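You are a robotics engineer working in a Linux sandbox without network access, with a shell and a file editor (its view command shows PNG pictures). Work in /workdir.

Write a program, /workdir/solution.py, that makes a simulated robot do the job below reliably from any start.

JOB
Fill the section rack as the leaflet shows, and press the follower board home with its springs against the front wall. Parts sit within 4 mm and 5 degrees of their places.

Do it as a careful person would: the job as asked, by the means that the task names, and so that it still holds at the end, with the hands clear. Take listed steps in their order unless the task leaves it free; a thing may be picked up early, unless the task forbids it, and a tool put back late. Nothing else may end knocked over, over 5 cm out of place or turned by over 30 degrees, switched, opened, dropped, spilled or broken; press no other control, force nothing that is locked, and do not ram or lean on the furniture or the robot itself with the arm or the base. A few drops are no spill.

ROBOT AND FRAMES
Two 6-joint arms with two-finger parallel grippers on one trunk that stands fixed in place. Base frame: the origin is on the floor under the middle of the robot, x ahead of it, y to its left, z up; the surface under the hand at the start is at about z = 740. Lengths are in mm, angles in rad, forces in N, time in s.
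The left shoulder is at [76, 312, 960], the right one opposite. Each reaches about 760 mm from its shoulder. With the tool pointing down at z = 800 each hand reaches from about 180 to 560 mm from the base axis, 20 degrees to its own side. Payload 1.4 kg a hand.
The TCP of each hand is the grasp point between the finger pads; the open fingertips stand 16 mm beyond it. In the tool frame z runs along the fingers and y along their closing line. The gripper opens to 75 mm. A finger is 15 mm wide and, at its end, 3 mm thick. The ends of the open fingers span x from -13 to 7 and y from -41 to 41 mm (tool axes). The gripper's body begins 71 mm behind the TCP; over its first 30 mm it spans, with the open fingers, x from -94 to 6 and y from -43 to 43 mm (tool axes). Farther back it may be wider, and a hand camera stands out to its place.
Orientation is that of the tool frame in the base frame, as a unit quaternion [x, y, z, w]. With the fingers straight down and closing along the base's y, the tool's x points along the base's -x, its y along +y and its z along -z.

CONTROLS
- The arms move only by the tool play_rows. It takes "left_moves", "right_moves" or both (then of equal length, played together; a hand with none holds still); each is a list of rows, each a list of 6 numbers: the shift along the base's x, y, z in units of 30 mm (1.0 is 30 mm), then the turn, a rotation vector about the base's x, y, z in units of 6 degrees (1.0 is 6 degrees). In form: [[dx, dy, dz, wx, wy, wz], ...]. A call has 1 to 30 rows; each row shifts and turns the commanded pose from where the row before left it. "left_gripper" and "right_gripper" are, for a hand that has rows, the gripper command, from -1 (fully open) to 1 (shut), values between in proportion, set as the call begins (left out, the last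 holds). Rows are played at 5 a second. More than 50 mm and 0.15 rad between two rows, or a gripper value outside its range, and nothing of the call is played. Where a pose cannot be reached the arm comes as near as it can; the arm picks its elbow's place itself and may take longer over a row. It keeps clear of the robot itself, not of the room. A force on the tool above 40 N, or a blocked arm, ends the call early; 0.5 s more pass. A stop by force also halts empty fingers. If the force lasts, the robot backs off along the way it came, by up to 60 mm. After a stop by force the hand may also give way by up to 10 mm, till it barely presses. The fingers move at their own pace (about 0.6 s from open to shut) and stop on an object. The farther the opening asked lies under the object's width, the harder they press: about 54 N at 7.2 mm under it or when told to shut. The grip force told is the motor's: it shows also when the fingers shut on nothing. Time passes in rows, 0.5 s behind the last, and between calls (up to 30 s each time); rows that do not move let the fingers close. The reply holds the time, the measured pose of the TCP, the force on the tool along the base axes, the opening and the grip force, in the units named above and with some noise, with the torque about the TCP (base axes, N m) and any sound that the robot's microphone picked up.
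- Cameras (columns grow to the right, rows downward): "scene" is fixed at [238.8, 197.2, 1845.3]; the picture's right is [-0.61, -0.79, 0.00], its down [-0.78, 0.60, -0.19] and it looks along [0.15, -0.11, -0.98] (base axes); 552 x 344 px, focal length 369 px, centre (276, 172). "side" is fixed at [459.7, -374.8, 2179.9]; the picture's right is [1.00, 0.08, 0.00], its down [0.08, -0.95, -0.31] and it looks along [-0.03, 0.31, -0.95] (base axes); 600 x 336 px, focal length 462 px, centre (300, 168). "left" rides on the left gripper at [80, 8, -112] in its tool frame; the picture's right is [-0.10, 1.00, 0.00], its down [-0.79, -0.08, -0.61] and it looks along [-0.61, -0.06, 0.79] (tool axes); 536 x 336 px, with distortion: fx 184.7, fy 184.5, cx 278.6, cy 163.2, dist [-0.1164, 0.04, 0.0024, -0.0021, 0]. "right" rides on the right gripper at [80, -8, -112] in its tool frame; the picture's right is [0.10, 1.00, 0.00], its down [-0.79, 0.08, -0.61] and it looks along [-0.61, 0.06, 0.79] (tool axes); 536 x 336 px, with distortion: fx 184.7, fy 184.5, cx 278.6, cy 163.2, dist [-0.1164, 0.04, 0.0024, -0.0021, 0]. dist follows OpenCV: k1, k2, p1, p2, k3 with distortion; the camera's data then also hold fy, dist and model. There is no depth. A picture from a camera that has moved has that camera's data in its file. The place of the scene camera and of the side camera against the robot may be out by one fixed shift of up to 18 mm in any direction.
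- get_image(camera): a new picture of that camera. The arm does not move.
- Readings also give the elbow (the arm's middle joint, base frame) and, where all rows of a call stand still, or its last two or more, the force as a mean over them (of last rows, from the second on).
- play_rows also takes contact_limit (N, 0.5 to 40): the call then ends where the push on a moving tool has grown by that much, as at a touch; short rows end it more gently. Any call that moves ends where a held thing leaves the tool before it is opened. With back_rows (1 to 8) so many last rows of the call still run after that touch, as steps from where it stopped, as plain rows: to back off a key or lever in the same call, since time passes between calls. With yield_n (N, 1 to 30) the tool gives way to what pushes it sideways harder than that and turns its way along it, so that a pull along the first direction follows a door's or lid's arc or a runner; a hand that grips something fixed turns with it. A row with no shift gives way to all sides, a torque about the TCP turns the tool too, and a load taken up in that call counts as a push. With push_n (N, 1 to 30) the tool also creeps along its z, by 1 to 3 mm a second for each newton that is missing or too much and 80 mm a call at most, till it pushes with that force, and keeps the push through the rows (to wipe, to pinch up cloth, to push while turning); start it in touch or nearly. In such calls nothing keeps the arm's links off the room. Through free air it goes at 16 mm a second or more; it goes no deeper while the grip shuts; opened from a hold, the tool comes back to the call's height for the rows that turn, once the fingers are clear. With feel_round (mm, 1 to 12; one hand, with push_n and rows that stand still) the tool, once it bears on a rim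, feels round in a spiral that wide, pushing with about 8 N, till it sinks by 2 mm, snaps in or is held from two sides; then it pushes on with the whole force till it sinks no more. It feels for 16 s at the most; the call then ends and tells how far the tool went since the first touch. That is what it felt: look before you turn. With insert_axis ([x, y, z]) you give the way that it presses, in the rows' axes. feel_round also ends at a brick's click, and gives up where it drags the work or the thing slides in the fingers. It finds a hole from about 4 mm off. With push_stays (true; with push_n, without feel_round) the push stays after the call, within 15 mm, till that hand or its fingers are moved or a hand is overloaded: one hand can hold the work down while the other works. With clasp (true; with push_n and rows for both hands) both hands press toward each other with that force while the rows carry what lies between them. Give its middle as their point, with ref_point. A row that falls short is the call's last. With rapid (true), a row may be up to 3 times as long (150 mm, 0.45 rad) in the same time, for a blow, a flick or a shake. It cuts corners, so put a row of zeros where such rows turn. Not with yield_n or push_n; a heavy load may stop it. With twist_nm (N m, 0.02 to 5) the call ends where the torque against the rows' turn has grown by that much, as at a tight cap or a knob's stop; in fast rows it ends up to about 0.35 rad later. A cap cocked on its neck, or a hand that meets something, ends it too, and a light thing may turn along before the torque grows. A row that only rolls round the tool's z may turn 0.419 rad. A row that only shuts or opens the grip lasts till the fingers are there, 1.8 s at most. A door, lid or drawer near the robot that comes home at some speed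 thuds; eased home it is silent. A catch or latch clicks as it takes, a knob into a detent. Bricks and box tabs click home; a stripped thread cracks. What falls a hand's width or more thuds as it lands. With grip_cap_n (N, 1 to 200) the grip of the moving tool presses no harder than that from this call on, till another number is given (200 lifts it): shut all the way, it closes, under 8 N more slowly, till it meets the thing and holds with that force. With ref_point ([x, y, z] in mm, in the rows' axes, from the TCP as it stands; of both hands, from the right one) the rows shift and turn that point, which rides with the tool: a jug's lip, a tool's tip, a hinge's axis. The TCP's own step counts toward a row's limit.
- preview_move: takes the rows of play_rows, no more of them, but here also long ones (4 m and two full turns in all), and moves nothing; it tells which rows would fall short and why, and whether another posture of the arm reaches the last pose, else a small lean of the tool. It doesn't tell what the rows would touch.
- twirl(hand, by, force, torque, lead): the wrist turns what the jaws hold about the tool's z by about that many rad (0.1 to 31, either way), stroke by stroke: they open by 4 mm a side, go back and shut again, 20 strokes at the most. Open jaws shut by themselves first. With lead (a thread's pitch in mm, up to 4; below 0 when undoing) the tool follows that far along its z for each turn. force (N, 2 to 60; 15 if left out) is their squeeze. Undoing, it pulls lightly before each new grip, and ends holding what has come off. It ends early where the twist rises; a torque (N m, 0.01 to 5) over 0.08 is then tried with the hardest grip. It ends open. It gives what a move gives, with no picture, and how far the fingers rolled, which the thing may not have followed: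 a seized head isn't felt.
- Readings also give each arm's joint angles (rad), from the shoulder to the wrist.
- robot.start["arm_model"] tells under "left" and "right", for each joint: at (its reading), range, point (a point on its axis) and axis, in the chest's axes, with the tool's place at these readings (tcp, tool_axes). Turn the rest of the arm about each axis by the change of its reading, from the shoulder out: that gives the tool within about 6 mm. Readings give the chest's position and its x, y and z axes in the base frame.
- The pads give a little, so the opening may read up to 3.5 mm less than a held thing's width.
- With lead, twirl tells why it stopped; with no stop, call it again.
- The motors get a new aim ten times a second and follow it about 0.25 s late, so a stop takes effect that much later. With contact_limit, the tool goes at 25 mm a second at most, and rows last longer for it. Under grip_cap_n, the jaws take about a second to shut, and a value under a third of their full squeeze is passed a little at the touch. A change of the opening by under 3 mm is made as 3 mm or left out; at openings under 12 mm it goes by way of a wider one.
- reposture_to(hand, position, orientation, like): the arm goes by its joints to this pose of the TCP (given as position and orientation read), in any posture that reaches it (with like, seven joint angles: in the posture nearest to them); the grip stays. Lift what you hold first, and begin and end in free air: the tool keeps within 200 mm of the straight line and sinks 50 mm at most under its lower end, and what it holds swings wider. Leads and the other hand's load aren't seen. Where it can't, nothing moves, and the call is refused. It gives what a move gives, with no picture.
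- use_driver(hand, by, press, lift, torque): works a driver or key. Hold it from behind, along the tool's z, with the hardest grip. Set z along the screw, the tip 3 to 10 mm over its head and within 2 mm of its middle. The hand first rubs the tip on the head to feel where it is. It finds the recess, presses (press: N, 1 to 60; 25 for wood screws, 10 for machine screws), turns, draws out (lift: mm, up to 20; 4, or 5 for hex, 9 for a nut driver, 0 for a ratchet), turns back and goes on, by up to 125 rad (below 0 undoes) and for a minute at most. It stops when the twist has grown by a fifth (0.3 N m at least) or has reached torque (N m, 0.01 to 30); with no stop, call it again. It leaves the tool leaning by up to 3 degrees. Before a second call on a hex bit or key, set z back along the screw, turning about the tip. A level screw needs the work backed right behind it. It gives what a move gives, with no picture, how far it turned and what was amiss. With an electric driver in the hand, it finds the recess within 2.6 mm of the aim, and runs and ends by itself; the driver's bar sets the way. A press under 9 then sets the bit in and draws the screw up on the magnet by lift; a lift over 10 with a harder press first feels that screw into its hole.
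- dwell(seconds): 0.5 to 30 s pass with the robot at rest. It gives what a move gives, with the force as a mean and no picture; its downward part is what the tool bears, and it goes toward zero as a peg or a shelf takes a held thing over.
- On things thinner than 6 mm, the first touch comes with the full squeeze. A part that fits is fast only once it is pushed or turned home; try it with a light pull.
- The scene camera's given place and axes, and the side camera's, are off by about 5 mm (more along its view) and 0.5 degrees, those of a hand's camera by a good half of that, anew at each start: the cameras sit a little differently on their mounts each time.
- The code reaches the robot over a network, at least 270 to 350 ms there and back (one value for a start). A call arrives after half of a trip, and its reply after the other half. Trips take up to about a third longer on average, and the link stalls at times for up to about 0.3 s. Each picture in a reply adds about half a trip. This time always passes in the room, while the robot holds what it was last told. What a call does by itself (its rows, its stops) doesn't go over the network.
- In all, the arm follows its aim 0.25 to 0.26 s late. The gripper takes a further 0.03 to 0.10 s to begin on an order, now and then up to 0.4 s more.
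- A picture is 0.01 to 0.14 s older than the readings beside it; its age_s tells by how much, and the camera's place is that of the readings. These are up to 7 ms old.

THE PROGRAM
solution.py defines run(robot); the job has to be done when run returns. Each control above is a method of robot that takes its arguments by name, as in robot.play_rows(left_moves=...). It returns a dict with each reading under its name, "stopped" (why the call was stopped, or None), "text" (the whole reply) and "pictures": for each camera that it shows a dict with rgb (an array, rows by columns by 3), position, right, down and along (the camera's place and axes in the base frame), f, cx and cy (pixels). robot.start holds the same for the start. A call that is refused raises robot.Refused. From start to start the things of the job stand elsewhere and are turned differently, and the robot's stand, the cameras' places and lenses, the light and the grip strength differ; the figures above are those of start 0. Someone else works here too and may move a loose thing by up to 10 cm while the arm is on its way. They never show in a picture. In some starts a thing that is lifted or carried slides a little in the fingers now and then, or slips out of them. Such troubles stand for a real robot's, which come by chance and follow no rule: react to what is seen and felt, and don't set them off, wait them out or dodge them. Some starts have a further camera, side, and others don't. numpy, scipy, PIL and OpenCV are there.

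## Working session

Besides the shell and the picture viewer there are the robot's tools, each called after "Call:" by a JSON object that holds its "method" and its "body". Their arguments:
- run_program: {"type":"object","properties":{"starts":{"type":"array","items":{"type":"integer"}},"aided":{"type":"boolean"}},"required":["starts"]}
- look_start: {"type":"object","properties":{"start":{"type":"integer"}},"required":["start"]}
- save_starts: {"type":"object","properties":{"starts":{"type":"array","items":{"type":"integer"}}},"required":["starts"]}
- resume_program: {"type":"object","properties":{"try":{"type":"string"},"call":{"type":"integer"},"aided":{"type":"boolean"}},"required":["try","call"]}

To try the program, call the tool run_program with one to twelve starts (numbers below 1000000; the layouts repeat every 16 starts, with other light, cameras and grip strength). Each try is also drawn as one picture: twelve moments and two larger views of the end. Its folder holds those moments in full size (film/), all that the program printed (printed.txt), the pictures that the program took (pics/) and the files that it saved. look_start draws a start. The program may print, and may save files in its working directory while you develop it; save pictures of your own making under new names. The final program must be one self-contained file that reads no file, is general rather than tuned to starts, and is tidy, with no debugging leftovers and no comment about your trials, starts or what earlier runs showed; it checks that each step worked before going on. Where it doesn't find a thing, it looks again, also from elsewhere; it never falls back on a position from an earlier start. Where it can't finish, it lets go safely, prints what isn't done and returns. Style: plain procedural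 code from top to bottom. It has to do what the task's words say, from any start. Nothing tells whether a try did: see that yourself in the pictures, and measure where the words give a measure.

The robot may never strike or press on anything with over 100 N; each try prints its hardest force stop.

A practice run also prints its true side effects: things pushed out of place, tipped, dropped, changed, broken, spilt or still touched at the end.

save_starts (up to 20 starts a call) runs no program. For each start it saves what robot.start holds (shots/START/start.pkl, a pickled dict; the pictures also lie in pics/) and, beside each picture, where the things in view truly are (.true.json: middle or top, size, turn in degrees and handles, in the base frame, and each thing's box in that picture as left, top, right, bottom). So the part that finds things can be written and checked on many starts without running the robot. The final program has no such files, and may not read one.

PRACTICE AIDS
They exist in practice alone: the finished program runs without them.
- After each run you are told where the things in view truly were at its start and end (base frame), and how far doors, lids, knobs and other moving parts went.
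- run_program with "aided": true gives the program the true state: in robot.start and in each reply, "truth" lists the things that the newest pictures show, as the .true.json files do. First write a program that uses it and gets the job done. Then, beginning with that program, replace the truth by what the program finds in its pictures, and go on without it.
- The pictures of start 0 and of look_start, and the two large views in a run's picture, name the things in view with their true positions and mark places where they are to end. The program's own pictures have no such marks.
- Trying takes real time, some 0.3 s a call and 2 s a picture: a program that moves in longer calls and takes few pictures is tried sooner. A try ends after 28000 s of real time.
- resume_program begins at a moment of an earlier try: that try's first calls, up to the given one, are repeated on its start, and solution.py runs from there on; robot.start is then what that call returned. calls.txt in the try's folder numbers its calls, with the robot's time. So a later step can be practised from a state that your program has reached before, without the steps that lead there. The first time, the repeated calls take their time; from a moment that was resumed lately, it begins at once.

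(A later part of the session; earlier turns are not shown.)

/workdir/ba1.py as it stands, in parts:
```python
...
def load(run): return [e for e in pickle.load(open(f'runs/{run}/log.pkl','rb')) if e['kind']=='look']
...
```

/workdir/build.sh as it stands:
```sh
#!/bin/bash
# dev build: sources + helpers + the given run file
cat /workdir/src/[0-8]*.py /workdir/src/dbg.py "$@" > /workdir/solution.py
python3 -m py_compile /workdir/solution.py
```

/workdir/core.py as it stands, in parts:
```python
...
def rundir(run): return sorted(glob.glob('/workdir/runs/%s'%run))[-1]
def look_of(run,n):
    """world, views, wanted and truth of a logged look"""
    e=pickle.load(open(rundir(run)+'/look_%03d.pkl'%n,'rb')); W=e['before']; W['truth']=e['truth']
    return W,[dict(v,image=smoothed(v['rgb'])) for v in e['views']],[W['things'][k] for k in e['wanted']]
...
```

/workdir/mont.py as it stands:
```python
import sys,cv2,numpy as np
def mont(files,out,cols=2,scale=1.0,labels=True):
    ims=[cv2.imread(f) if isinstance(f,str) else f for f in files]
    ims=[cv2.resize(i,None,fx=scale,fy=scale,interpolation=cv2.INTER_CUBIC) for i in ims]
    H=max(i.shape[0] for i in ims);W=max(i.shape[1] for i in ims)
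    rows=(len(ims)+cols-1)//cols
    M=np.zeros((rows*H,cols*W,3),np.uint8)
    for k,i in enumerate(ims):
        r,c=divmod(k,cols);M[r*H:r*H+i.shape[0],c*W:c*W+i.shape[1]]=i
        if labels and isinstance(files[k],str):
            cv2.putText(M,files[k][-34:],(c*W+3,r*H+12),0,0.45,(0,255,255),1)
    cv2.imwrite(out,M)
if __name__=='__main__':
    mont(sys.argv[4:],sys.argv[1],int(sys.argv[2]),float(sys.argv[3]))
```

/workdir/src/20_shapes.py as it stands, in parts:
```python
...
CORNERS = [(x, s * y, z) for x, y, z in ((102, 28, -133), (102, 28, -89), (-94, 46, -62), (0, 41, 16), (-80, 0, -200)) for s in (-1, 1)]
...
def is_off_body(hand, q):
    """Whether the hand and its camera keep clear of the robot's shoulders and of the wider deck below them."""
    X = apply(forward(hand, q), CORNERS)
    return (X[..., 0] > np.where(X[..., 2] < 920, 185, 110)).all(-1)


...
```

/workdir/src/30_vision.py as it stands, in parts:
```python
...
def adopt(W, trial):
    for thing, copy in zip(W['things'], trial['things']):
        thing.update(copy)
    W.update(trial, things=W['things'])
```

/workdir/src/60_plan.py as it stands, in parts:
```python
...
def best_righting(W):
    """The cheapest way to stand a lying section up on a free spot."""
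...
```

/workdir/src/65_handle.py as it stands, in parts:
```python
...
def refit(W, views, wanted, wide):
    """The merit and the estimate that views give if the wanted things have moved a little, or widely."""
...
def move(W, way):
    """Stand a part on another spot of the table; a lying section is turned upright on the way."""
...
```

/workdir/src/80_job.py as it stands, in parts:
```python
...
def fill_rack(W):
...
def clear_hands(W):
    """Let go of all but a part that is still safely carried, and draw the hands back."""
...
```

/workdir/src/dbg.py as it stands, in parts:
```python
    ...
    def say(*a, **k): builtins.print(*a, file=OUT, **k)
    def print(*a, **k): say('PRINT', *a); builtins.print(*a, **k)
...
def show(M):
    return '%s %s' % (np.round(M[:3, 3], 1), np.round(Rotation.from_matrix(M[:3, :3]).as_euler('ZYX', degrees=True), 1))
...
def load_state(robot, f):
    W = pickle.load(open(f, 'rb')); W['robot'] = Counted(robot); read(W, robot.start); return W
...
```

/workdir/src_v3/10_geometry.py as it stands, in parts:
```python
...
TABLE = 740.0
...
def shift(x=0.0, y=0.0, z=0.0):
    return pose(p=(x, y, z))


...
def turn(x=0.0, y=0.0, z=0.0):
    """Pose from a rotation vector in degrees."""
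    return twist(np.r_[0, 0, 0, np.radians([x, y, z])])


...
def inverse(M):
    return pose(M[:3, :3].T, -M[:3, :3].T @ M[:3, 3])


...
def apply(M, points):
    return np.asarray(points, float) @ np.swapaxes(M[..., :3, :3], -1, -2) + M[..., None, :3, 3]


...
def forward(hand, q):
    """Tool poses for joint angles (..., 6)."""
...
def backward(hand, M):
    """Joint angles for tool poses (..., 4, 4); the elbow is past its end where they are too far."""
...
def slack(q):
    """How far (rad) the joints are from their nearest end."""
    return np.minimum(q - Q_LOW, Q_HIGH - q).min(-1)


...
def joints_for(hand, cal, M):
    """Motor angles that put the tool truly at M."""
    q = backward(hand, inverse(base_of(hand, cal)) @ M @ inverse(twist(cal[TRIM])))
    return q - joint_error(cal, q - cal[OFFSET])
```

```bash
cd /workdir && cat src/65_handle.py src/70_insert.py src/80_job.py
```

```text
# ---------------------------------------------------------------- looking and holding

PINCH = shift(z=8)


def refit(W, views, wanted, wide):
    """The merit and the estimate that views give if the wanted things have moved a little, or widely."""
    trial = fork(W)
    rack, things = rack_of(trial), []
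    moved_to(trial, rack, rack['pose'], (4 if wide else 1) * spread_of(1, 1, 0, 0, 0, 0.3))
    for thing, copy in zip(W['things'], trial['things']):
        if thing in wanted and thing['hand']:
            unsettle(trial, [copy], PINCH, spread_of(7, 0.3, 4, 1, 7, 0.8) if wide else spread_of(0.5, 0.1, 0.5, 0.3, 1.5 * len(views), 0.3))
        elif thing in wanted and copy is not rack:
            unsettle(trial, [copy], copy['pose'], (4 if wide else 1) * spread_of(2.5, 2.5, 0, 0, 0, 1.5))
        # separators in their stand are too easily taken for one another
        if thing in wanted or thing['kind'] != 'separator' or thing not in loose(W):
            things.append(copy)
    return update(trial, views, things, 14 if wide else len(views)), trial


def look(W, hands, *wanted, thorough=False):
    """Take pictures into the estimate; they must show the wanted things."""
    views = [snap(W, hand) for hand in hands]
    score, best = refit(W, views, wanted, False)
    if thorough or not all(is_seen(copy, 0.62) for thing, copy in zip(W['things'], best['things']) if thing in wanted):
        wide_score, wide = refit(W, views, wanted, True)
        best = wide if wide_score > score + 3 else best
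    adopt(W, best)
    for thing in wanted:
        need(is_seen(thing, 0.58 if thing['kind'] == 'rack' else 0.47), f"the {thing['kind']} is not where it should be")


def is_gripping(W, hand, width):
    return max(0.45, width - 6) < W['opening'][hand] < width + 2.5


def grab(W, way):
    """Find the thing from close by and shut the fingers on it."""
    hand, thing, grasp = way['hand'], way['thing'], way['grasp']
    travel(W, hand, thing['pose'] @ grasp @ shift(z=-40), CEILING - 30 * (grasp[2, 2] > -0.7))
    set_grip(W, hand, way['width'] + way.get('spare', 18))
    look(W, [hand], thing)
    settle(W, hand, thing['pose'] @ grasp @ shift(z=-25), 3)
    settle(W, hand, thing['pose'] @ grasp, 1.3)
    set_grip(W, hand, 0)
    need(is_gripping(W, hand, way['width']), f"the fingers have missed the {thing['kind']}")


def lift(W, way):
    """Lift the grabbed thing a little and see how it lies in the hand."""
    hand, thing = way['hand'], way['thing']
    # the fingers centre a thing and turn it square to them, but a section can rock on its thin rail
    rail = way['width'] == 2 * NOTCH
    off = untwist(inverse(tool_of(W, hand)) @ thing['pose'] @ way['grasp'] @ PINCH) - untwist(PINCH)
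    thing.update(hand=hand, width=way['width'], home=way['goal'] if 'lie' in way else thing['pose'])
    put_at(W, thing, PINCH @ twist(off * [1, 0, 1, rail, 1, 0]) @ inverse(way['grasp'] @ PINCH),
           spread_of(1.5, 0.5, 1.5, 2 if rail else 0.5, 1.5, 0.5), PINCH)
    go_through(W, hand, [shift(z=25) @ tool_of(W, hand)])
    need(is_gripping(W, hand, way['width']), f"the {thing['kind']} has slipped out")
    look(W, [hand], thing)


def let_go(W, hand, opening, M, spread):
    """Open the fingers and note that the held thing stands at about M."""
    thing = held_by(W, hand)
    follow(W, hand, [W['joints'][hand]])
    set_grip(W, hand, opening)
    thing['hand'] = None
    put_at(W, thing, M, spread)


def back_off(W, hand):
    go_through(W, hand, [tool_of(W, hand) @ shift(z=-40)])


def marks_of(thing):
    """Marks on the tool by which a held thing is steered: the ends of its foot and a point above."""
    x = HALF[thing['kind']][0]
    return apply(thing['pose'], [(x, 0, 0), (-x, 0, 0), (0, 0, 40)])


def set_down(W, thing, spot):
    """Stand the held thing on a spot of the table."""
    hand, kind = thing['hand'], thing['kind']
    travel(W, hand, shift(z=CEILING + 12 - spot[2, 3]) @ spot @ inverse(thing['pose']))
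    look(W, [hand], thing, thorough=True)
    settle(W, hand, shift(z=CEILING + 5 - spot[2, 3]) @ spot @ inverse(thing['pose']), 3, marks_of(thing))
    settle(W, hand, shift(z=8) @ spot @ inverse(thing['pose']), 1.5, marks_of(thing))
    follow(W, hand, [nodded(W, hand, W['joints'][hand], mm) for mm in (3, 6, 9, 12, 14)])
    let_go(W, hand, thing['width'] + 16, upright(pose_of(W, thing), spot[2, 3]), standing(kind, 2, 1))
    back_off(W, hand)
    look(W, [hand], thing)


def make_room(W, way, goal):
    """Take the idle hand out of the way that the other will go, to a thing and on to its goal."""
    at, to = way['thing']['pose'] @ way['grasp'], goal @ way['grasp']
    ends = [tool_of(W, way['hand']), shift(z=40) @ at, at, shift(z=140) @ at, shift(z=40) @ to, to]
    watch(W, other(way['hand']), ends[:1] + [M for A, B in zip(ends, ends[1:]) for M in between(A, B, 40)])


def drag(W, way):
    """Slide the rack over the table to its goal."""
    hand, rack = way['hand'], way['thing']
    make_room(W, way, way['goal'])
    grab(W, way)
    hold = inverse(rack['pose']) @ tool_of(W, hand)
    go_through(W, hand, [shift(z=2) @ M @ hold for M in (rack['pose'], way['goal'])] + [way['goal'] @ hold], 6)
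    follow(W, hand, [W['joints'][hand]])
    set_grip(W, hand, way['width'] + 18)
    moved_to(W, rack, upright(tool_of(W, hand) @ inverse(hold), TABLE), standing('rack', 3, 2))
    back_off(W, hand)
    look(W, [hand], rack)


def move(W, way):
    """Stand a part on another spot of the table; a lying section is turned upright on the way."""
    thing, lie = way['thing'], way.get('lie', np.eye(4))
    as_found = dict(way, grasp=lie @ way['grasp'])
    make_room(W, as_found, shift(z=140) @ way['goal'] @ inverse(lie))
    grab(W, as_found)
    thing.update(kind=thing['kind'].split()[-1], pose=thing['pose'] @ lie)
    lift(W, way)
    set_down(W, thing, way['goal'])


def nodded(W, hand, q, mm):
    """Motor angles with the shoulder alone lowered so that the tool sinks by so much."""
    reach = np.linalg.norm((forward(hand, q)[:3, 3] - shoulder(hand))[:2]) - 20
    return q + [0, mm / reach, 0, 0, 0, 0]


# ---------------------------------------------------------------- putting parts into the rack

def tool_for(W, thing, M):
    """The tool's pose that has its held thing at M in the rack's frame."""
    return rack_of(W)['pose'] @ M @ inverse(thing['pose'])


def in_rack(W, thing):
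    return inverse(rack_of(W)['pose']) @ pose_of(W, thing)


def foot_heights(W, thing):
    return apply(in_rack(W, thing), foot_points(thing['kind']))[:, 2]


def lead(W, thing, *poses, step=2.5):
    """Lead a held thing through poses in the rack's frame."""
    go_through(W, thing['hand'], [tool_for(W, thing, M) for M in poses], step)


def line_up(W, thing, M, above, within):
    """Look and correct until the shoulder alone can bring the held thing down to M."""
    hand = thing['hand']
    for _ in range(3):
        q = joints_for(hand, W['cal'][hand], tool_for(W, thing, M))
        goal = true_tool(hand, W['cal'][hand], nodded(W, hand, q, -above))
        need(slack(q) > 0, f"the {thing['kind']} cannot be brought to its place as it is held")
        error = error_to(W, hand, goal, marks_of(thing))
        settle(W, hand, goal, within, marks_of(thing))
        if error < 5:
            break
        look(W, HANDS, rack_of(W), thing)


def dip(W, thing, height):
    """Sink the held thing's lowest corner to a height in the rack. One joint alone keeps its line best."""
    hand, way = thing['hand'], foot_heights(W, thing).min() - height
    follow(W, hand, [nodded(W, hand, W['joints'][hand], way * k / 4) for k in range(1, 5)])


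def seen_heights(W, thing):
    look(W, HANDS, rack_of(W), thing)
    return foot_heights(W, thing)


def enter_separator(W, thing, place, stray):
    """One corner goes into its slot first, then the other. Returns whether both are in."""
    s, rim = low_end(rack_of(W)['pose'], thing['hand'], place), RACK_HEIGHT
    line_up(W, thing, posed('separator', place, -0.9 * s, stray, rim - 0.5, 0, 4 * s), 4.5, 0.8)
    dip(W, thing, rim - 10)
    if seen_heights(W, thing).min() > rim - 2.5:
        return False
    line_up(W, thing, posed('separator', place, 0.1 * s, stray, rim - 10.4, 0, 2.5 * s), 4.5, 0.8)
    dip(W, thing, rim - 20)
    return seen_heights(W, thing).max() < rim - 2.5


def enter_rim(W, thing, place, y):
    """One end goes in first and feels for the side wall, then the other end follows. Returns whether both are in."""
    kind, s, rim = thing['kind'], low_end(rack_of(W)['pose'], thing['hand'], place), RACK_HEIGHT
    line_up(W, thing, posed(kind, place, -3 * s, y, rim, 0, TIP[kind] * s), 5, 1.3)
    dip(W, thing, rim - 6)
    lead(W, thing, posed(kind, place, 2 * s, y, rim - 7, 0, TIP[kind] * s), posed(kind, place, 1.5 * s, y, rim - 10))
    return seen_heights(W, thing).max() < rim - 4


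def enter_section(W, thing, place, stray):
    """Below the rim, the front edge drops behind its separator and pushes it on. Returns whether it is in its cell."""
    s, top, front = np.sign(place[0, 3]), SEPARATOR_TOP, place[1, 3] < SLOTS[2]
    if not enter_rim(W, thing, place, (-5 if front else -1.5) + stray):
        return False
    if front:
        steps = [(-5, top - 8), (1.5, top - 16)]
    else:
        steps = [(2.5 + stray, top + 2, 7), (2.5 + stray, top - 6, 7), (-2, top - 6, 7), (-2, top - 10, 3), (-1, top - 16)]
    lead(W, thing, *[posed('section', place, s, *step) for step in steps])
    return seen_heights(W, thing).max() < top - 5


def enter_follower(W, thing, place, stray):
    return enter_rim(W, thing, place, stray - 3)


ENTER = {'separator': enter_separator, 'section': enter_section, 'follower': enter_follower}


def release(W, thing):
    """Lower a part that is in its cell as far as the fingers have room, and let it go."""
    hand, kind, place = thing['hand'], thing['kind'], thing['place']
    heights = {opening: release_height(W, thing, place, inverse(thing['pose']), opening) or 30
               for opening in thing['width'] + np.array([4, 7, 10])}
    opening = min(heights, key=lambda opening: heights[opening] - 0.6 * opening)
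    height, first = heights[opening], min(92, foot_heights(W, thing).min() - 5)
    lead(W, thing, posed(kind, place, 0, 0, first), posed(kind, place, 0, 0, height + 8), step=8)
    lead(W, thing, posed(kind, place, 0, 0, height - 4 * (height == place[2, 3])))
    let_go(W, hand, opening, rack_of(W)['pose'] @ place, spread_of(1.5, 1, 4, 0.7, 0.5, 0.5))
    # rising in the plane of the fingers, they don't hook the part
    M = tool_of(W, hand)
    go_through(W, hand, [shift(*way * ([0, 0, 1] - M[2, 1] * M[:3, 1])) @ M for way in (15, 45)], 4)


def insert(W, thing, place):
    """Bring the held part into its cell of the rack and let it go."""
    hand, kind = thing['hand'], thing['kind']
    above = tool_for(W, thing, arrival(rack_of(W)['pose'], hand, kind, place))
    travel(W, hand, above)
    watch(W, other(hand), list(between(above, tool_for(W, thing, place), 40)) + [above])
    look(W, HANDS, rack_of(W), thing, thorough=True)
    for stray in (0, 0, -0.7, 0.7, -1.2, 1.2):
        if ENTER[kind](W, thing, place, stray):
            thing['place'] = place
            W['unchecked'] = [t for t in placed(W) if t['place'][1, 3] == place[1, 3]] + [thing]
            release(W, thing)
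            return
        lead(W, thing, shift(z=RACK_HEIGHT + 6 - foot_heights(W, thing).min()) @ in_rack(W, thing), step=5)
    raise Trouble(f'the {kind} does not go in')


def offset_of(W, thing):
    """The way from a part's place to its middle, along the rack's axes."""
    middle = [(0, 0, HEIGHT[thing['kind']] / 2)]
    return (apply(in_rack(W, thing), middle) - apply(thing['place'], middle))[0]


def is_seated(W, thing):
    """Whether a part is off its place by at most 3 mm in the directions in which it is free."""
    x, y, z = offset_of(W, thing)
    return max(-x * np.sign(thing['place'][0, 3]), -y, z) < 3.2 and max(abs(x), y, -z) < 5


def press(W, thing, beyond):
    """Press on the middle of a board's top edge with the shut fingers, aiming so far beyond its seat."""
    rack, top = rack_of(W)['pose'], HEIGHT[thing['kind']]
    pushes = np.array([pinch(0, 0, top, heading, lean) @ shift(x=-2) for heading in (0, 180) for lean in range(-25, 26, 5)])
    down = shift(z=thing['place'][2, 3] - in_rack(W, thing)[2, 3] - beyond)
    costs = {hand: 10 * (1 + pushes[:, 2, 2]) + picking(W, hand, thing['pose'] @ pushes) for hand in HANDS}
    hand = min(HANDS, key=lambda hand: costs[hand].min() + np.linalg.norm(tool_of(W, hand)[:3, 3] - rack[:3, 3]) / 50)
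    at = thing['pose'] @ pushes[costs[hand].argmin()]
    watch(W, other(hand), [tool_of(W, hand), shift(z=40) @ at, at])
    travel(W, hand, shift(z=25) @ at)
    set_grip(W, hand, 0)
    look(W, HANDS, rack_of(W), thing)
    at = thing['pose'] @ pushes[costs[hand].argmin()]
    settle(W, hand, shift(z=6) @ at, 1.2)
    go_through(W, hand, [at, down @ at], 3)
    go_through(W, hand, [shift(z=45) @ at], 6)
    unsettle(W, [thing], thing['pose'], spread_of(1, 1, 6, 0.5, 1, 0.3))


def seat_parts(W, parts):
    """See that parts stand at their places, and put them right where they don't. The follower is pressed home."""
    for attempt in range(4):
        look(W, HANDS, rack_of(W), *parts)
        part = next((t for t in parts if not is_seated(W, t) or (t['kind'] == 'follower' and not attempt)), None)
        if part is None:
            W['unchecked'] = []
            return
        need(attempt < 3, f"a {part['kind']} does not sit at its place")
        if part['kind'] == 'follower':
            press(W, part, (10, 25, 45)[attempt])
        else:
            way = best_regrasp(W, part)
            need(way, f"a {part['kind']} is off its place and cannot be taken again")
            make_room(W, way, part['pose'])
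            grab(W, way)
            lift(W, way)
            release(W, part)


# ---------------------------------------------------------------- the job

# The left camera's places and what it looks at; the right one's are their mirror images.
LOOKOUTS = (((220, 380, 1100), (420, 400, 800)), ((170, 300, 1090), (290, 150, 790)), ((230, 200, 1110), (430, 20, 830)),
            ((330, 280, 1060), (450, 20, 830)), ((330, 480, 1060), (460, 280, 800)), ((230, 520, 1070), (430, 500, 800)),
            ((340, 170, 1050), (560, 220, 800)), ((300, 240, 1060), (450, 430, 790)), ((210, 150, 1070), (310, 330, 790)))


def survey(W, stray):
    """Views of the whole table by the free hands, from places that stray from the lookouts by up to so much."""
    views = []
    for hand in free_hands(W):
        set_grip(W, hand, 75)
        for lookout in LOOKOUTS:
            eye, target = (np.array(lookout) + W['random'].uniform(-stray, stray, (2, 3)) * [1, 1, 0]) * [1, SIDE[hand], 1]
            if is_in_reach(W, hand, aim(W, hand, eye, target)):
                travel(W, hand, aim(W, hand, eye, target), CEILING + 32)
                views.append(snap(W, hand))
        park(W, hand)
    return views


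def note_table(W):
    """The stands stay where the boards were found, and the table reaches at least as far as things stand on it."""
    W['stands'] = [('stand', t['pose']) for t in loose(W) if t['kind'] != 'section']
    feet = np.concatenate([apply(M, foot_points(kind))[:, :2] for kind, M in solids_but(W, None) + W['stands']])
    W['table'] = feet.min(0), np.minimum(feet.max(0), (rack_of(W)['pose'][0, 3] + 90, np.inf))


def take_stock(W):
    """Find the rack and, if both hands are free, the loose parts."""
    views = []
    for stray in (0, 30, 45):
        views += survey(W, stray)
        found = find_rack_again(W, views) if W['things'] else find_rack(W, views)
        if found and (len(free_hands(W)) < 2 or find_parts(W, views)):
            break
    need(found, 'the rack is not to be found')
    if 'table' not in W:
        note_table(W)


def bring_rack_near(W):
    """Drag the rack to where the arms are sure of its far places; sections in its way are moved aside first."""
    for _ in range(6):
        way = best_rack_move(W)
        if way is None:
            return
        swept, blockers = in_the_way(W, way['goal'])
        if blockers:
            aside = best_move(W, blockers, swept)
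            need(aside, 'there is no room to bring the rack nearer')
            move(W, aside)
        else:
            drag(W, way)


def fetch(W, kind, places):
    """Pick up a part for one of the places. Where none can be held well for them, one is first stood elsewhere."""
    rack = rack_of(W)['pose']
    for thing in filter(None, [held_by(W, hand) for hand in HANDS]):
        return thing, min(spins(kind, places), key=lambda M: placing(W, rack, thing['hand'], kind, M, inverse(thing['pose'])))
    if kind == 'section' and not loose(W, kind):
        way = best_righting(W)
        need(way, 'a section is missing or cannot be stood up')
        move(W, way)
    things = loose(W, kind)
    need(things, f'a {kind} is missing')
    least, hand, grasp = easiest_hold(W, rack, kind, places)
    way = best_way_in(W, things, places)
    for _ in range(3 * (kind != 'separator')):
        if way and way['cost'] < least + 5:
            break
        aside = best_move(W, things, [], (hand, grasp))
        if not aside and not way:
            aside = best_move(W, things, [], (other(hand), grasp))
        if aside:
            move(W, aside)
            way = best_way_in(W, things, places)
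    need(way, f'no {kind} can be brought to its place')
    make_room(W, way, rack @ arrival(rack, way['hand'], kind, way['goal']))
    grab(W, way)
    lift(W, way)
    return way['thing'], way['goal']


def fill_rack(W):
    if W['unchecked']:
        for hand in HANDS:
            watch(W, hand, [tool_of(W, other(hand))])
        seat_parts(W, W['unchecked'])
    for kind, places in STEPS:
        while open_places(W, places):
            thing, place = fetch(W, kind, open_places(W, places))
            insert(W, thing, place)
            seat_parts(W, W['unchecked'])


def clear_hands(W):
    """Let go of all but a part that is still safely carried, and draw the hands back."""
    for hand in HANDS:
        thing = held_by(W, hand)
        if thing and thing['place'] is not None:
            let_go(W, hand, thing['width'] + 5, rack_of(W)['pose'] @ thing['place'], spread_of(3, 3, 4, 1, 1, 1))
        elif thing and not is_gripping(W, hand, thing['width']):
            forget(W, [thing])
        elif not thing and W['reading'][hand + '_grasp_force'] > 5:
            set_grip(W, hand, W['opening'][hand] + 8)
        M = tool_of(W, hand)
        if hand in free_hands(W) and M[2, 3] < CEILING + 20 and is_in_reach(W, hand, M @ shift(z=-40)):
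            back_off(W, hand)
    for hand in sorted(HANDS, key=lambda hand: -SIDE[hand] * tool_of(W, hand)[1, 3]):
        park(W, hand)


def put_back(W, kinds):
    for thing in [t for t in W['things'] if t['hand'] and t['kind'] in kinds]:
        set_down(W, thing, thing['home'])


def work(W):
    for _ in range(12):
        try:
            clear_hands(W)
            take_stock(W)
            put_back(W, ['section'])
            bring_rack_near(W)
            fill_rack(W)
            return
        except (Trouble, W['robot'].Refused) as trouble:
            print(f'Taking a fresh look, since {trouble}.')


def run(robot):
    W = new_world(robot)
    work(W)
    for _ in range(3):
        try:
            clear_hands(W)
            put_back(W, COUNT)
            clear_hands(W)
            break
        except (Trouble, robot.Refused) as trouble:
            print(f'The hands are not clear yet, since {trouble}.')
    for kind, places in STEPS:
        if open_places(W, places):
            print(f'Not done: a {kind} is missing in the rack.')
    for thing in W['unchecked']:
        print(f"Not done: a {thing['kind']} may be off its place.")
```

```bash
cd /workdir && cat src/dbg.py core.py t31.py ed.py ex/r2.py
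```

```text
# ---- development helpers
import pickle, copy, time, builtins, os, traceback
np.set_printoptions(suppress=True, linewidth=200, precision=2)
LOG = []
KINDS = {'section rack': 'rack', 'comb section': 'section', 'separator': 'separator', 'sprung follower board': 'follower'}
OFFLINE = os.environ.get('OFFLINE') == '1'
if not OFFLINE:
    OUT = open('out.txt', 'w', buffering=1)
    def say(*a, **k): builtins.print(*a, file=OUT, **k)
    def print(*a, **k): say('PRINT', *a); builtins.print(*a, **k)
else:
    say = builtins.print
def freeze(W):
    return copy.deepcopy({k: v for k, v in W.items() if k not in ('robot', 'reading', 'views')})
def save_log():
    pickle.dump(LOG, open('log.pkl', 'wb'))
def truth_things(truth):
    out = []
    for t in truth:
        if t['name'] in KINDS and abs(t['centre'][1]) < 650:
            M = shift(t['centre'][0], t['centre'][1], t['foot_top_z'][0]) @ turn(z=t['yaw'])
            if KINDS[t['name']] == 'follower': M = M @ shift(y=5.6)
            out.append((KINDS[t['name']], M))
    return out
def overlay(W, view, k=2):
    im = np.clip(view['rgb'][..., ::-1] * (220 / np.percentile(view['rgb'], 97)), 0, 255).astype(np.uint8)
    im = cv2.resize(im, None, fx=k, fy=k, interpolation=cv2.INTER_CUBIC)
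    if not W['things']: return im
    uv, n, style, J, owner, edge = edge_points(W, view, W['things'], np.zeros(len(W['cov'])))
    for u, o in zip((uv + .5) * k - .5, owner):
        cv2.circle(im, (int(round(u[0])), int(round(u[1]))), 1, (0, 0, 255) if W['things'][o]['hand'] else (0, 200, 0), -1)
    return im
def show(M):
    return '%s %s' % (np.round(M[:3, 3], 1), np.round(Rotation.from_matrix(M[:3, :3]).as_euler('ZYX', degrees=True), 1))
def showv(M):
    v = untwist(M); return '%s %s' % (np.round(v[:3], 1), np.round(np.degrees(v[3:]), 1))
def showcal(W, h):
    c = W['cal'][h]; return '%s dq %s sag %s base %s mount %s %s' % (h[0], np.degrees(c[OFFSET]).round(1), np.degrees(c[SAG]).round(1), c[BASE].round(1), c[MOUNT][:3].round(1), np.degrees(c[MOUNT][3:]).round(1))
def centre_of(W, t): return apply(pose_of(W, t), [[0, 0, HEIGHT[t['kind']] / 2]])[0]
def truth_rel(W, t):
    T = W.get('truth')
    try:
        r = [x for x in T if x['name'] == 'section rack'][0]
        c = centre_of(W, t); x = min((x for x in T if KINDS.get(x['name']) == t['kind']), key=lambda x: np.linalg.norm(np.subtract(x['centre'], c)))
    except Exception: return ''
    R = shift(*r['centre'][:2], TABLE) @ turn(z=r['yaw'])
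    return 'T %s tilt %s foot %.0f R %.0f %.0f %.0f' % (apply(inverse(R), [x['centre']])[0].round(1), x['tilt'], x['foot_top_z'][0] - TABLE, *r['centre'][:2], r['yaw'])
def est_rel(W, t):
    M = in_rack(W, t); z = foot_heights(W, t)
    N = M @ turn(z=180 * (M[0, 0] < 0))
    return 'c %s z %.1f..%.1f rot %s' % (apply(M, [[0, 0, HEIGHT[t['kind']] / 2]])[0].round(1), z.min(), z.max(), np.degrees(untwist(N)[3:]).round(1))
def save_state(W, name):
    pickle.dump(freeze(W), open(name + '.pkl', 'wb')); say('STATE', name, 't', W['reading']['t'], 'calls', CALLS[0])
def load_state(robot, f):
    W = pickle.load(open(f, 'rb')); W['robot'] = Counted(robot); read(W, robot.start); return W
CALLS = [0]; NPIC = [0]; VIEWS = []; NSTATE = [0]
class Counted:
    def __init__(s, r): s.r = r; s.start = r.start; s.Refused = r.Refused
    def __getattr__(s, n):
        f = getattr(s.r, n)
        def g(*a, **k):
            CALLS[0] += 1
            r = f(*a, **k)
            if n == 'get_image': s.truth = r.get('truth') or []
            else:
                L = [l for l in r.get('text', '').split('\n') if l and not l.startswith(('t:', 'left_', 'right_', 'chest', 'truth', 'truly'))]
                if r.get('stopped') or any('reach' in l or 'ound' in l or 'heard' in l for l in L): say('  !!', n, r.get('stopped'), [l[:300] for l in L], [np.degrees(np.delete(r[h + '_joint angles'], 2)).round() for h in HANDS if h + '_moves' in k])
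            return r
        return g
def wrap(name):
    def deco(f):
        inner = globals()[name]
        globals()[name] = lambda *a, **k: f(inner, *a, **k)
    return deco
def caller(): return [f.name for f in traceback.extract_stack() if f.name not in ('<lambda>', '_', 'caller', 'seen_heights')][-1]
if not OFFLINE:
    @wrap('new_world')
    def _(f, robot):
        W = f(robot); W['robot'] = Counted(robot); return W
    @wrap('snap')
    def _(f, W, hand):
        v = f(W, hand); VIEWS.append(v)
        W['truth'] = (W.get('truth', []) if len(VIEWS) > 1 else []) + W['robot'].truth
        return v
    @wrap('look')
    def _(f, W, hands, *wanted, **kw):
        VIEWS.clear(); before = freeze(W); NPIC[0] += 1; who = caller()
        try: f(W, hands, *wanted, **kw)
        finally:
            LOG.append(dict(kind='look', n=NPIC[0], before=before, wanted=[W['things'].index(t) for t in wanted], views=[{k: x for k, x in v.items() if k not in ('image', 'slopes')} for v in VIEWS], truth=W.get('truth')))
            pickle.dump(LOG.pop(), open('look_%03d.pkl' % NPIC[0], 'wb'))
            cv2.imwrite('ov_%03d.jpg' % NPIC[0], np.vstack([overlay(W, v) for v in VIEWS]))
            t = wanted[-1]
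            say('  %3d %-9s %s' % (NPIC[0], who[:9], '/'.join('%d' % (100 * t['seen'][1]) + '(%d)' % t['seen'][0] * (t['seen'][0] < 30) for t in wanted)), est_rel(W, t) if t['kind'] != 'rack' else show(t['pose']), truth_rel(W, t))
    @wrap('take_stock')
    def _(f, W):
        VIEWS.clear(); before = freeze(W); NSTATE[0] += 1
        try: f(W)
        finally:
            pickle.dump((before, [{k: x for k, x in v.items() if k not in ('image', 'slopes')} for v in VIEWS], W.get('truth')), open('stock_%d.pkl' % NSTATE[0], 'wb'))
            say('stock', len(VIEWS), 'views', ' '.join('%s(%.0f,%.0f,%.0f)' % (t['kind'][:3], *t['pose'][:2, 3], yaw_of(t['pose'])) for t in W['things'] if t['place'] is None))
            for h in HANDS: say('  ', showcal(W, h))
        save_state(W, 's%d' % NSTATE[0])
    @wrap('grab')
    def _(f, W, way):
        t = way['thing']
        say('--', t['kind'], W['things'].index(t), 'at', t['pose'][:2, 3].round(), way['hand'], 'cost %.1f' % way['cost'], 'G', show(way['grasp']), '->', way.get('goal', np.eye(4))[:2, 3].round(), round(yaw_of(way.get('goal', np.eye(4)))), 't', W['reading']['t'])
        try: f(W, way)
        finally: say('      grip', W['opening'][way['hand']])
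    @wrap('clear_hands')
    def _(f, W):
        NSTATE[0] += 1; save_state(W, 's%d' % NSTATE[0]); return f(W)
    @wrap('fetch')
    def _(f, W, *a):
        NSTATE[0] += 1; save_state(W, 's%d' % NSTATE[0]); return f(W, *a)
    @wrap('let_go')
    def _(f, W, hand, *a):
        say('      let go', est_rel(W, held_by(W, hand)), 'open %.0f' % a[0]); f(W, hand, *a)
    @wrap('line_up')
    def _(f, W, t, M, *a):
        f(W, t, M, *a); say('      lined    ', est_rel(W, t), 'q3 %.0f' % np.degrees(W['joints'][t['hand']][2]))
    @wrap('need')
    def _(f, c, why):
        if not c: say('TROUBLE', why, 'in', '>'.join(x.name for x in traceback.extract_stack() if x.name not in ('<lambda>', '_') and x.name in globals()))
        f(c, why)
    @wrap('run')
    def _(f, robot):
        try: f(robot)
        except Exception: say(traceback.format_exc()[-900:]); builtins.print('CRASH')
import glob,os; os.environ["OFFLINE"]="1"
for _f in sorted(glob.glob('/workdir/src/[0-9]*.py'))+['/workdir/src/dbg.py']:
    exec(compile(open(_f).read(),_f,'exec'),globals())
from mont import mont
import json,sys
class FakeRobot:
    def __init__(s,start): s.start=start
def start_of(n): return pickle.load(open(f'/workdir/shots/{n}/start.pkl','rb'))
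def truth_of(n): return truth_things(json.load(open(f'/workdir/shots/{n}/pics/000_side.true.json'))['things'])
def rundir(run): return sorted(glob.glob('/workdir/runs/%s'%run))[-1]
def look_of(run,n):
    """world, views, wanted and truth of a logged look"""
    e=pickle.load(open(rundir(run)+'/look_%03d.pkl'%n,'rb')); W=e['before']; W['truth']=e['truth']
    return W,[dict(v,image=smoothed(v['rgb'])) for v in e['views']],[W['things'][k] for k in e['wanted']]
def stock_of(run,n=1):
    W,views,T=pickle.load(open(rundir(run)+'/stock_%d.pkl'%n,'rb'))
    return W,[dict(v,image=smoothed(v['rgb'])) for v in views],T
def state_of(run,n): return pickle.load(open(rundir(run)+'/s%d.pkl'%n,'rb'))
def rectify(W,v,M,x0,x1,y0,y1,k):
    xs,ys=np.meshgrid(np.arange(x0,x1,1/k),np.arange(y1,y0,-1/k))
    P=apply(inverse(eye_of(W,v))@M,np.c_[xs.ravel(),ys.ravel(),0*xs.ravel()])
    uv=project(v,P)[0].reshape(xs.shape+(2,)).astype(np.float32)
    return cv2.remap(v['rgb'][...,::-1],uv[...,0],uv[...,1],cv2.INTER_CUBIC)
def survey_of(n):
    W,views,T=pickle.load(open(glob.glob('/workdir/runs/01[78]_start%d/survey.pkl'%n)[0],'rb'))
    for v in views: v['image']=smoothed(v['rgb'])
    return W,views,truth_things(T)
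import core
from core import *
from plan_draw import draw
def world(n):
    W=pickle.load(open('v/W%d.pkl'%(48+n),'rb')); W['unchecked']=[]
    forget(W,W['things'])
    for k,M in truth_of(n): add_thing(W,k,M,standing(k,1,1))
    note_table(W)
    return W
S=[];EX=[]
def fmove(W,way):
    t=way['thing']; S.append('[%s %s%d %s %.1f (%.0f,%.0f)>(%.0f,%.0f,%.0f)]'%({3.0:'wall',11.5:'drag'}.get(way['width'],'move'),t['kind'][:3],W['things'].index(t),way['hand'][0],way['cost'],*t['pose'][:2,3],*way['goal'][:2,3],yaw_of(inverse(t['pose'])@way['goal'])))
    moved_to(W,t,way['goal'],np.zeros(6)); EX.append((t['kind'],way['goal']))
def fpick(W,way):
    t=way['thing']; q=joints_for(way['hand'],W['cal'][way['hand']],rack_of(W)['pose']@posed(t['kind'],way['goal'],0,0,110)@way['grasp'])
    h=release_height(W,t,way['goal'],way['grasp'],way['width']+4)
    S.append('%s%d:%.1f/%.0f/h%.0f'%(way['hand'][0],W['things'].index(t),way['cost'],np.degrees(q[2]),h-way['goal'][2,3]))
def finsert(W,t,place):
    t['place']=place; t['pose']=rack_of(W)['pose']@place
core.move,core.drag,core.lift,core.insert=fmove,fmove,fpick,finsert
core.make_room=core.grab=core.seat_parts=lambda *a:0
if __name__=='__main__':
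  for n in map(int,sys.argv[1:]):
    S.clear();EX.clear(); W=world(n); t0=t1=time.time()
    try: bring_rack_near(W); t1=time.time(); fill_rack(W)
    except Trouble as e: S.append('TROUBLE %s'%e)
    print(n,'%.0fs+%.0fs'%(t1-t0,time.time()-t1),' '.join(S),flush=True)
    cv2.imwrite('v/plan%02d.png'%n,draw(truth_of(n),str(n),extra=EX))
def sub(p, old, new):
    p = '/workdir/src/' + p
    s = open(p).read()
    assert s.count(old) == 1, (p, old, s.count(old))
    open(p, 'w').write(s.replace(old, new))
def block(p, start, end, new):
    p = '/workdir/src/' + p
    s = open(p).read()
    a = s.index(start); b = s.index(end, a) if end else len(s)
    open(p, 'w').write(s[:a] + new + s[b:])

def run(robot):
    import re
    W = load_state(robot, '/workdir/runs/032_start13/s2.pkl'); rng = np.random.default_rng(1); out = []; h = 'right'
    while len(out) < 220:
        M = shift(rng.uniform(150, 380), rng.uniform(-520, 20), rng.uniform(780, 1000)) @ turn(z=rng.uniform(-90, 90)) @ turn(y=-rng.uniform(0, 75)) @ turn(z=rng.uniform(-130, 130)) @ DOWN
        q = backward(h, M)
        if slack(q) < 0.03 or apply(M, hand_points(75))[:, 0].min() > 200: continue
        q0 = backward(h, W['command'][h]); P = forward(h, q0 + (q - q0) * np.arange(1, 31)[:, None] / 30); rows = []; last = W['command'][h]
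        for step in P:
            rows.append(np.r_[(step[:3, 3] - last[:3, 3]) / 30, np.degrees(untwist(step @ inverse(last))[3:]) / 6].tolist()); last = step
        r = robot.preview_move(**{h + '_moves': rows})
        m = re.search(r'row (\d+): ([^;]*);', r['text'])
        out.append((P, int(m.group(1)) if m else 0, m.group(2) if m else ''))
    pickle.dump(out, open('probe.pkl', 'wb')); say(r['text'])
```

```bash
cd /workdir && cat > ex/r2.py <<'EOF'

def run(robot):
    W = load_state(robot, '/workdir/runs/032_start13/s2.pkl')
    try:
        move(W, best_righting(W)); fill_rack(W); clear_hands(W)
    except Exception: say(traceback.format_exc()[-900:])
EOF
./build.sh ex/r2.py; tail -5 runs/032_start13/out.txt; tail -3 runs/032_start13/calls.txt
```

```text
STATE s1 t 1055.2 calls 3
stock 18 views rac(360,-2,-86) sec(508,-242,82) sec(518,242,93) fol(428,-356,-179) lyi(321,-208,88)
   l dq [0.1 0.8 0.1 2.2 1.5 0.5] sag [ 0.3 -0.1  0.5] base [ 6.8  1.2 -0.4  0.  -0.  -0. ] mount [ 2.2  0.8 -0.1] [-0.1 -0.3  0.2]
   r dq [ 0.4  1.1  0.4 -3.1 -0.8  1.5] sag [ 0.4 -0.3  0.2] base [-8.  -2.6  0.9 -0.  -0.   0. ] mount [1.3 3.4 3.7] [-0.2 -0.1  0.2]
STATE s2 t 1166.4 calls 46
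511 1161.2 s play_rows
512 1161.6 s get_image
513 1166.4 s play_rows
```

Call:
{"method": "resume_program", "body": {"try": "runs/032_start13", "call": 513, "aided": true}}

```text
start 13: the program ran to its end; ended at 1195 s after 11 calls; force stops 0; side effects: sr sec7 is still touched; picture: runs/035_start13/film.png
truly, at the start (base frame, mm): section rack middle [431.0, 11.0, 798.0], turned -87.0 degrees; separator middle [425.0, 389.0, 792.0], turned 0.0 degrees; separator middle [425.0, 356.0, 792.0], turned 0.0 degrees; separator middle [425.0, 321.0, 792.0], turned 0.0 degrees; comb section middle [521.0, 237.0, 794.0], turned -88.0 degrees; comb section middle [506.0, -247.0, 794.0], turned -99.0 degrees; comb section middle [436.0, 223.0, 794.0], turned -97.0 degrees; comb section middle [420.0, -251.0, 794.0], turned -93.0 degrees; comb section middle [346.0, 226.0, 794.0], turned -88.0 degrees; comb section middle [334.0, -218.0, 794.0], turned -90.0 degrees; comb section middle [268.0, 237.0, 794.0], turned -89.0 degrees; comb section middle [245.0, -208.0, 794.0], turned -82.0 degrees; sprung follower board middle [425.0, -354.0, 802.0], turned -180.0 degrees
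truly, at the end (base frame, mm): section rack middle [360.0, -6.0, 798.0], turned -87.0 degrees; separator middle [320.0, -8.0, 800.0], turned -87.0 degrees; separator middle [371.0, -6.0, 800.0], turned -87.0 degrees; separator middle [423.0, -3.0, 800.0], turned -87.0 degrees; comb section middle [521.0, 237.0, 794.0], turned -88.0 degrees; comb section middle [506.0, -247.0, 794.0], turned -99.0 degrees; comb section middle [446.0, 52.0, 800.0], turned 93.0 degrees; comb section middle [451.0, -56.0, 800.0], turned 93.0 degrees; comb section middle [395.0, 51.0, 800.0], turned 93.0 degrees; comb section middle [401.0, -58.0, 800.0], turned 93.0 degrees; comb section middle [342.0, 42.0, 800.0], turned 93.0 degrees; comb section middle [321.0, -212.0, 789.0], turned -93.0 degrees; sprung follower board middle [425.0, -354.0, 802.0], turned -180.0 degrees
```

```bash
cd /workdir && cat runs/035_start13/out.txt; cat runs/035_start13/calls.txt | tail -14; ls runs/035_start13 runs/035_start13/film
```

```text
-- lying section 12 at [ 321. -208.] right cost 6.1 G [-52.5  -6.   50.9] [ 90. -30. 180.] -> [ 311. -220.] -47 t 1174.4
    1 grab      78 c [202.2 -51.6  23.9] z -0.3..-0.0 rot [ 0.1 -0.  -5.8] 
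      grip 2.3
    2 lift      63 c [202.5 -51.7  46.6] z 22.8..71.5 rot [-90.6   4.1  -3.4] T [203.7 -49.7  49. ] tilt 90 foot 24 R 360 -6 -87
TROUBLE a pose is out of the right arm's reach in run>move>set_down>travel
^^^^^^^^^^^^^^^
  File "solution.py", line 1387, in move
    set_down(W, thing, way['goal'])
    ~~~~~~~~^^^^^^^^^^^^^^^^^^^^^^^
  File "solution.py", line 1348, in set_down
    travel(W, hand, shift(z=CEILING + 12 - spot[2, 3]) @ spot @ inverse(thing['pose']))
    ~~~~~~^^^^^^^^^^^^^^^^^^^^^^^^^^^^^^^^^^^^^^^^^^^^^^^^^^^^^^^^^^^^^^^^^^^^^^^^^^^^^
  File "solution.py", line 971, in travel
    need(is_in_reach(W, hand, M), f'a pose is out of the {hand} arm\'s reach')
    ~~~~^^^^^^^^^^^^^^^^^^^^^^^^^^^^^^^^^^^^^^^^^^^^^^^^^^^^^^^^^^^^^^^^^^^^^^
  File "solution.py", line 1787, in <lambda>
    globals()[name] = lambda *a, **k: f(inner, *a, **k)
                                      ~^^^^^^^^^^^^^^^^
  File "solution.py", line 1839, in _
    f(c, why)
    ~^^^^^^^^
  File "solution.py", line 21, in need
    raise Trouble(otherwise)
<run_path>.Trouble: a pose is out of the right arm's reach

511 1161.2 s play_rows
512 1161.6 s get_image
513 1166.4 s play_rows
514 1172.6 s play_rows
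515 1174.4 s play_rows
516 1179.9 s play_rows
517 1182.1 s play_rows
518 1182.6 s get_image
519 1185.6 s play_rows
520 1187.8 s play_rows
521 1189.7 s play_rows
522 1191.7 s play_rows
523 1193.9 s play_rows
524 1194.2 s get_image
runs/035_start13:
calls.txt
film
film.png
look_001.pkl
look_002.pkl
out.txt
ov_001.jpg
ov_002.jpg
pics
printed.txt
solution.py

runs/035_start13/film:
00_1162s.png
01_1162s.png
02_1162s.png
03_1162s.png
04_1162s.png
05_1162s.png
06_1195s.png
07_1195s.png
08_1195s.png
09_1195s.png
10_1195s.png
11_1195s.png
```

View /workdir/runs/035_start13/film.png

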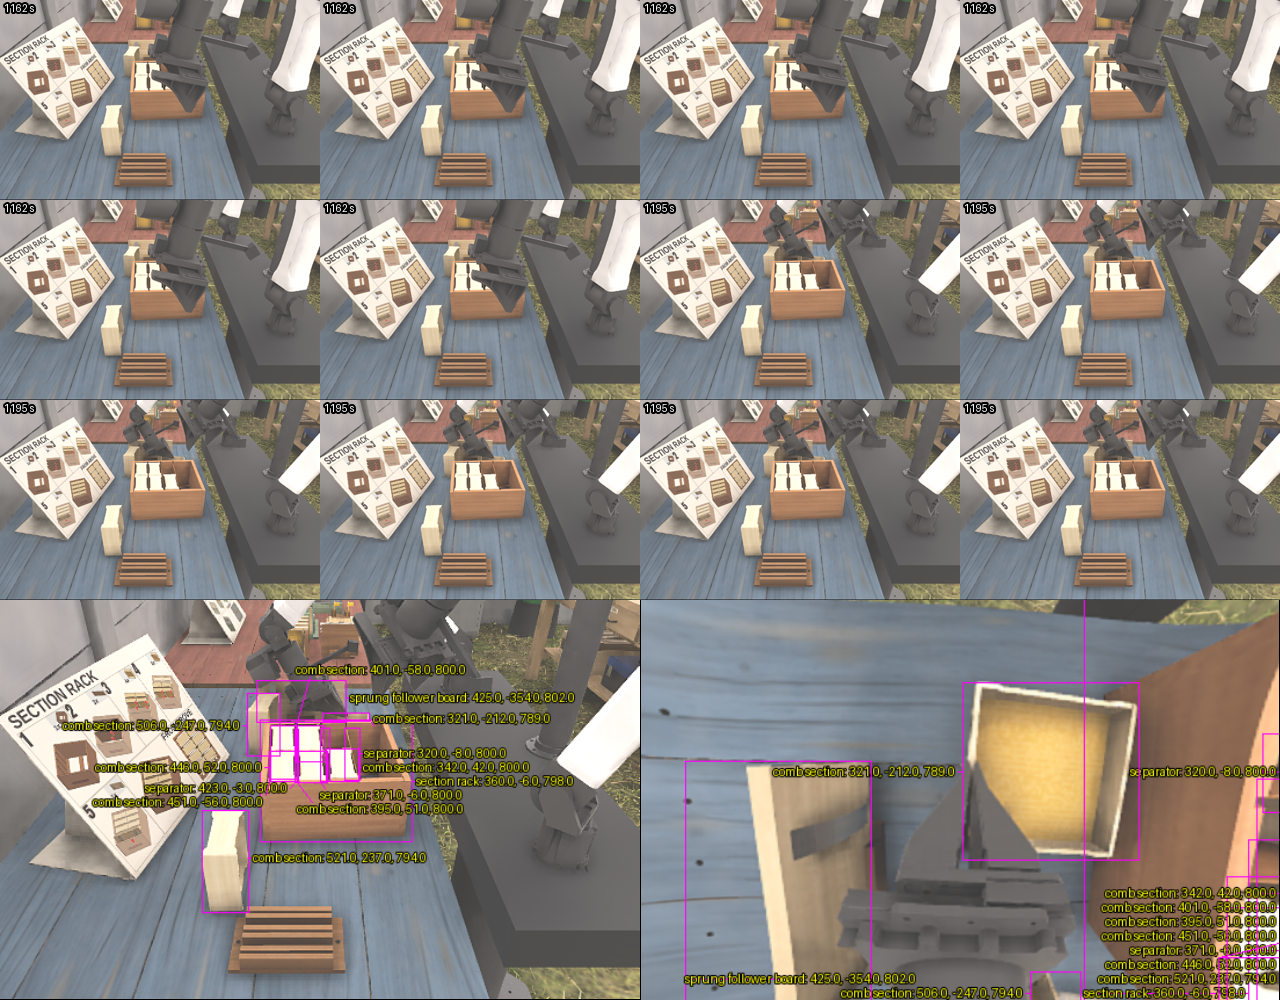

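```bash
cd /workdir && cat > t41.py <<'EOF'
from core import *
W,views,wanted=look_of('035_start13',2)
t=wanted[0]; s,W2=refit(W,views,wanted,False); adopt(W,W2)
spot=shift(311,-220,TABLE)@turn(z=-47)
for z in (0,128):
    M=shift(z=z)@spot@inverse(t['pose']); q=joints_for('right',W['cal']['right'],M)
    print(show(M),np.degrees(q).round(1),np.degrees(slack(q)),is_off_body('right',q), apply(forward('right',q),CORNERS).round())
print(show(inverse(t['pose'])), W['table'])
EOF
python3 t41.py
```

```text
[ 324.6 -279.8  800.1] [-138.8   61.6  178.6] [-19.4  13.  165.5 -36.6  40.6 -42.8] 9.496152425282878 True [[ 223. -413.  773.]
 [ 186. -372.  774.]
 [ 251. -388.  750.]
 [ 213. -346.  751.]
 [ 357. -320.  904.]
 [ 295. -252.  906.]
 [ 366. -302.  784.]
 [ 311. -241.  785.]
 [ 233. -371.  964.]
 [ 233. -371.  964.]]
[ 324.6 -279.8  928.1] [-138.8   61.6  178.6] [-19.2 -24.2 150.8  15.3  40.7 -42.5] 24.156285864858685 False [[ 222. -412.  902.]
 [ 184. -370.  903.]
 [ 249. -386.  879.]
 [ 212. -345.  880.]
 [ 356. -319. 1033.]
 [ 294. -251. 1035.]
 [ 364. -301.  912.]
 [ 309. -240.  914.]
 [ 232. -370. 1093.]
 [ 232. -370. 1093.]]
[ 53.1 -30.8  60.1] [-91.8  61.6 178.6] (array([ 215.21, -398.26]), array([521.32, 432.  ]))
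```

```bash
cd /workdir && ls runs/03*/probe.pkl; cat t40.py
```

```text
runs/034_start13/probe.pkl
from core import *
out=pickle.load(open(rundir('034*')+'/probe.pkl','rb'))
bad=np.array([P[k-1] for P,k,w in out if k]); good=np.concatenate([P[:k-1] if k else P for P,k,w in out])
marks=np.array([(102,-28,-133),(102,28,-133),(102,-28,-89),(102,28,-89),(-94,-46,-62),(-94,46,-62),(0,-41,16),(0,41,16),(-80,0,-200)],float)
for name,pts in (('all',hand_points(75)),('marks',marks)):
  for Z in (900,920,940,960):
    def feats(M):
        X=apply(M,pts); return np.where(X[...,2]<Z,X[...,0],999).min(-1), X[...,0].min(-1)
    f1,f2=feats(bad); g1,g2=feats(good)
    res=[]
    for a in range(140,200,5):
        b=f2[f1>=a].max() if (f1>=a).any() else 0
        res.append((a,round(b),round(((g1<a)|(g2<=b)).mean(),2)))
    print(name,Z,res)
X=apply(bad,hand_points(75)); f1=np.where(X[...,2]<920,X[...,0],999).min(-1)
for M,x in zip(bad[f1>160],X[f1>160]): print(np.degrees(backward('right',M)).round(),x[x[:,0].argmin()].round())
```

```bash
cd /workdir && cat > t42.py <<'EOF'
from core import *
out=pickle.load(open(rundir('034*')+'/probe.pkl','rb'))
bad=np.array([P[k-1] for P,k,w in out if k]); good=np.concatenate([P[:k-1] if k else P for P,k,w in out])
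print(len(bad),len(good), set(w for P,k,w in out))
def room(M):
    X=apply(M,CORNERS); return (X[...,0]-np.where(X[...,2]<920,185,110)).min(-1)
rb=room(bad); print(np.sort(rb)[::-1].round())
o=np.argsort(-rb)[:16]
for k in o:
    X=apply(bad[k],CORNERS); j=(X[...,0]-np.where(X[...,2]<920,185,110)).argmin(); print(rb[k].round(),j,X[j].round(),np.degrees(backward('right',bad[k])).round())
EOF
python3 t42.py
```

```text
64 6242 {'', "the arm would meet the robot's body"}
[  -3.   -3.   -7.  -10.  -12.  -12.  -14.  -16.  -17.  -18.  -19.  -20.  -20.  -21.  -22.  -25.  -28.  -28.  -30.  -30.  -31.  -32.  -32.  -33.  -33.  -33.  -36.  -37.  -37.  -39.  -40.  -40.  -41.
  -41.  -44.  -45.  -45.  -47.  -52.  -52.  -58.  -59.  -60.  -60.  -65.  -67.  -70.  -79.  -81.  -82.  -85.  -85.  -88.  -90.  -90.  -91.  -97.  -98.  -99. -105. -135. -136. -160. -163.]
-3.0 0 [ 107. -306.  959.] [-46.   4. 151.  34.  44.  14.]
-3.0 5 [182.  -7. 856.] [ 69.  24. 116.  58. 119.  -3.]
-7.0 7 [ 178. -258.  816.] [  5. -25. 157.  40.  67. -88.]
-10.0 0 [ 100. -354. 1011.] [-25.  -5. 133.  71.  42. -24.]
-12.0 0 [  98. -344.  970.] [-30. -16. 144.  40.  79.   1.]
-12.0 1 [  98. -304. 1020.] [-27. -26. 138.  54.  43. -17.]
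-14.0 5 [171. -93. 857.] [ 48.   1. 152.  -1.  85. -93.]
-16.0 6 [ 169. -284.  866.] [ 10. -41. 151.  60. 107. 102.]
-17.0 1 [  93. -422. 1076.] [ 19. -56. 152.  64. 120. -69.]
-18.0 1 [  92. -233.  980.] [ 30. -15. 144.  40.  82.   4.]
-19.0 0 [  91. -363.  998.] [-38.  -5. 137.  55.  67.  -8.]
-20.0 0 [  90. -218. 1084.] [-25. -39. 138.  76.  80.  45.]
-20.0 7 [ 165. -340.  889.] [  9. -41. 148.  65.  93. -92.]
-21.0 0 [  89. -315. 1046.] [-60.  -5. 142.  68.  29.   1.]
-22.0 7 [ 163. -276.  842.] [ 35. -23. 152.  49. 105. -36.]
-25.0 4 [ 160. -470.  815.] [-49.   8. 154.  12.  74.  62.]
```

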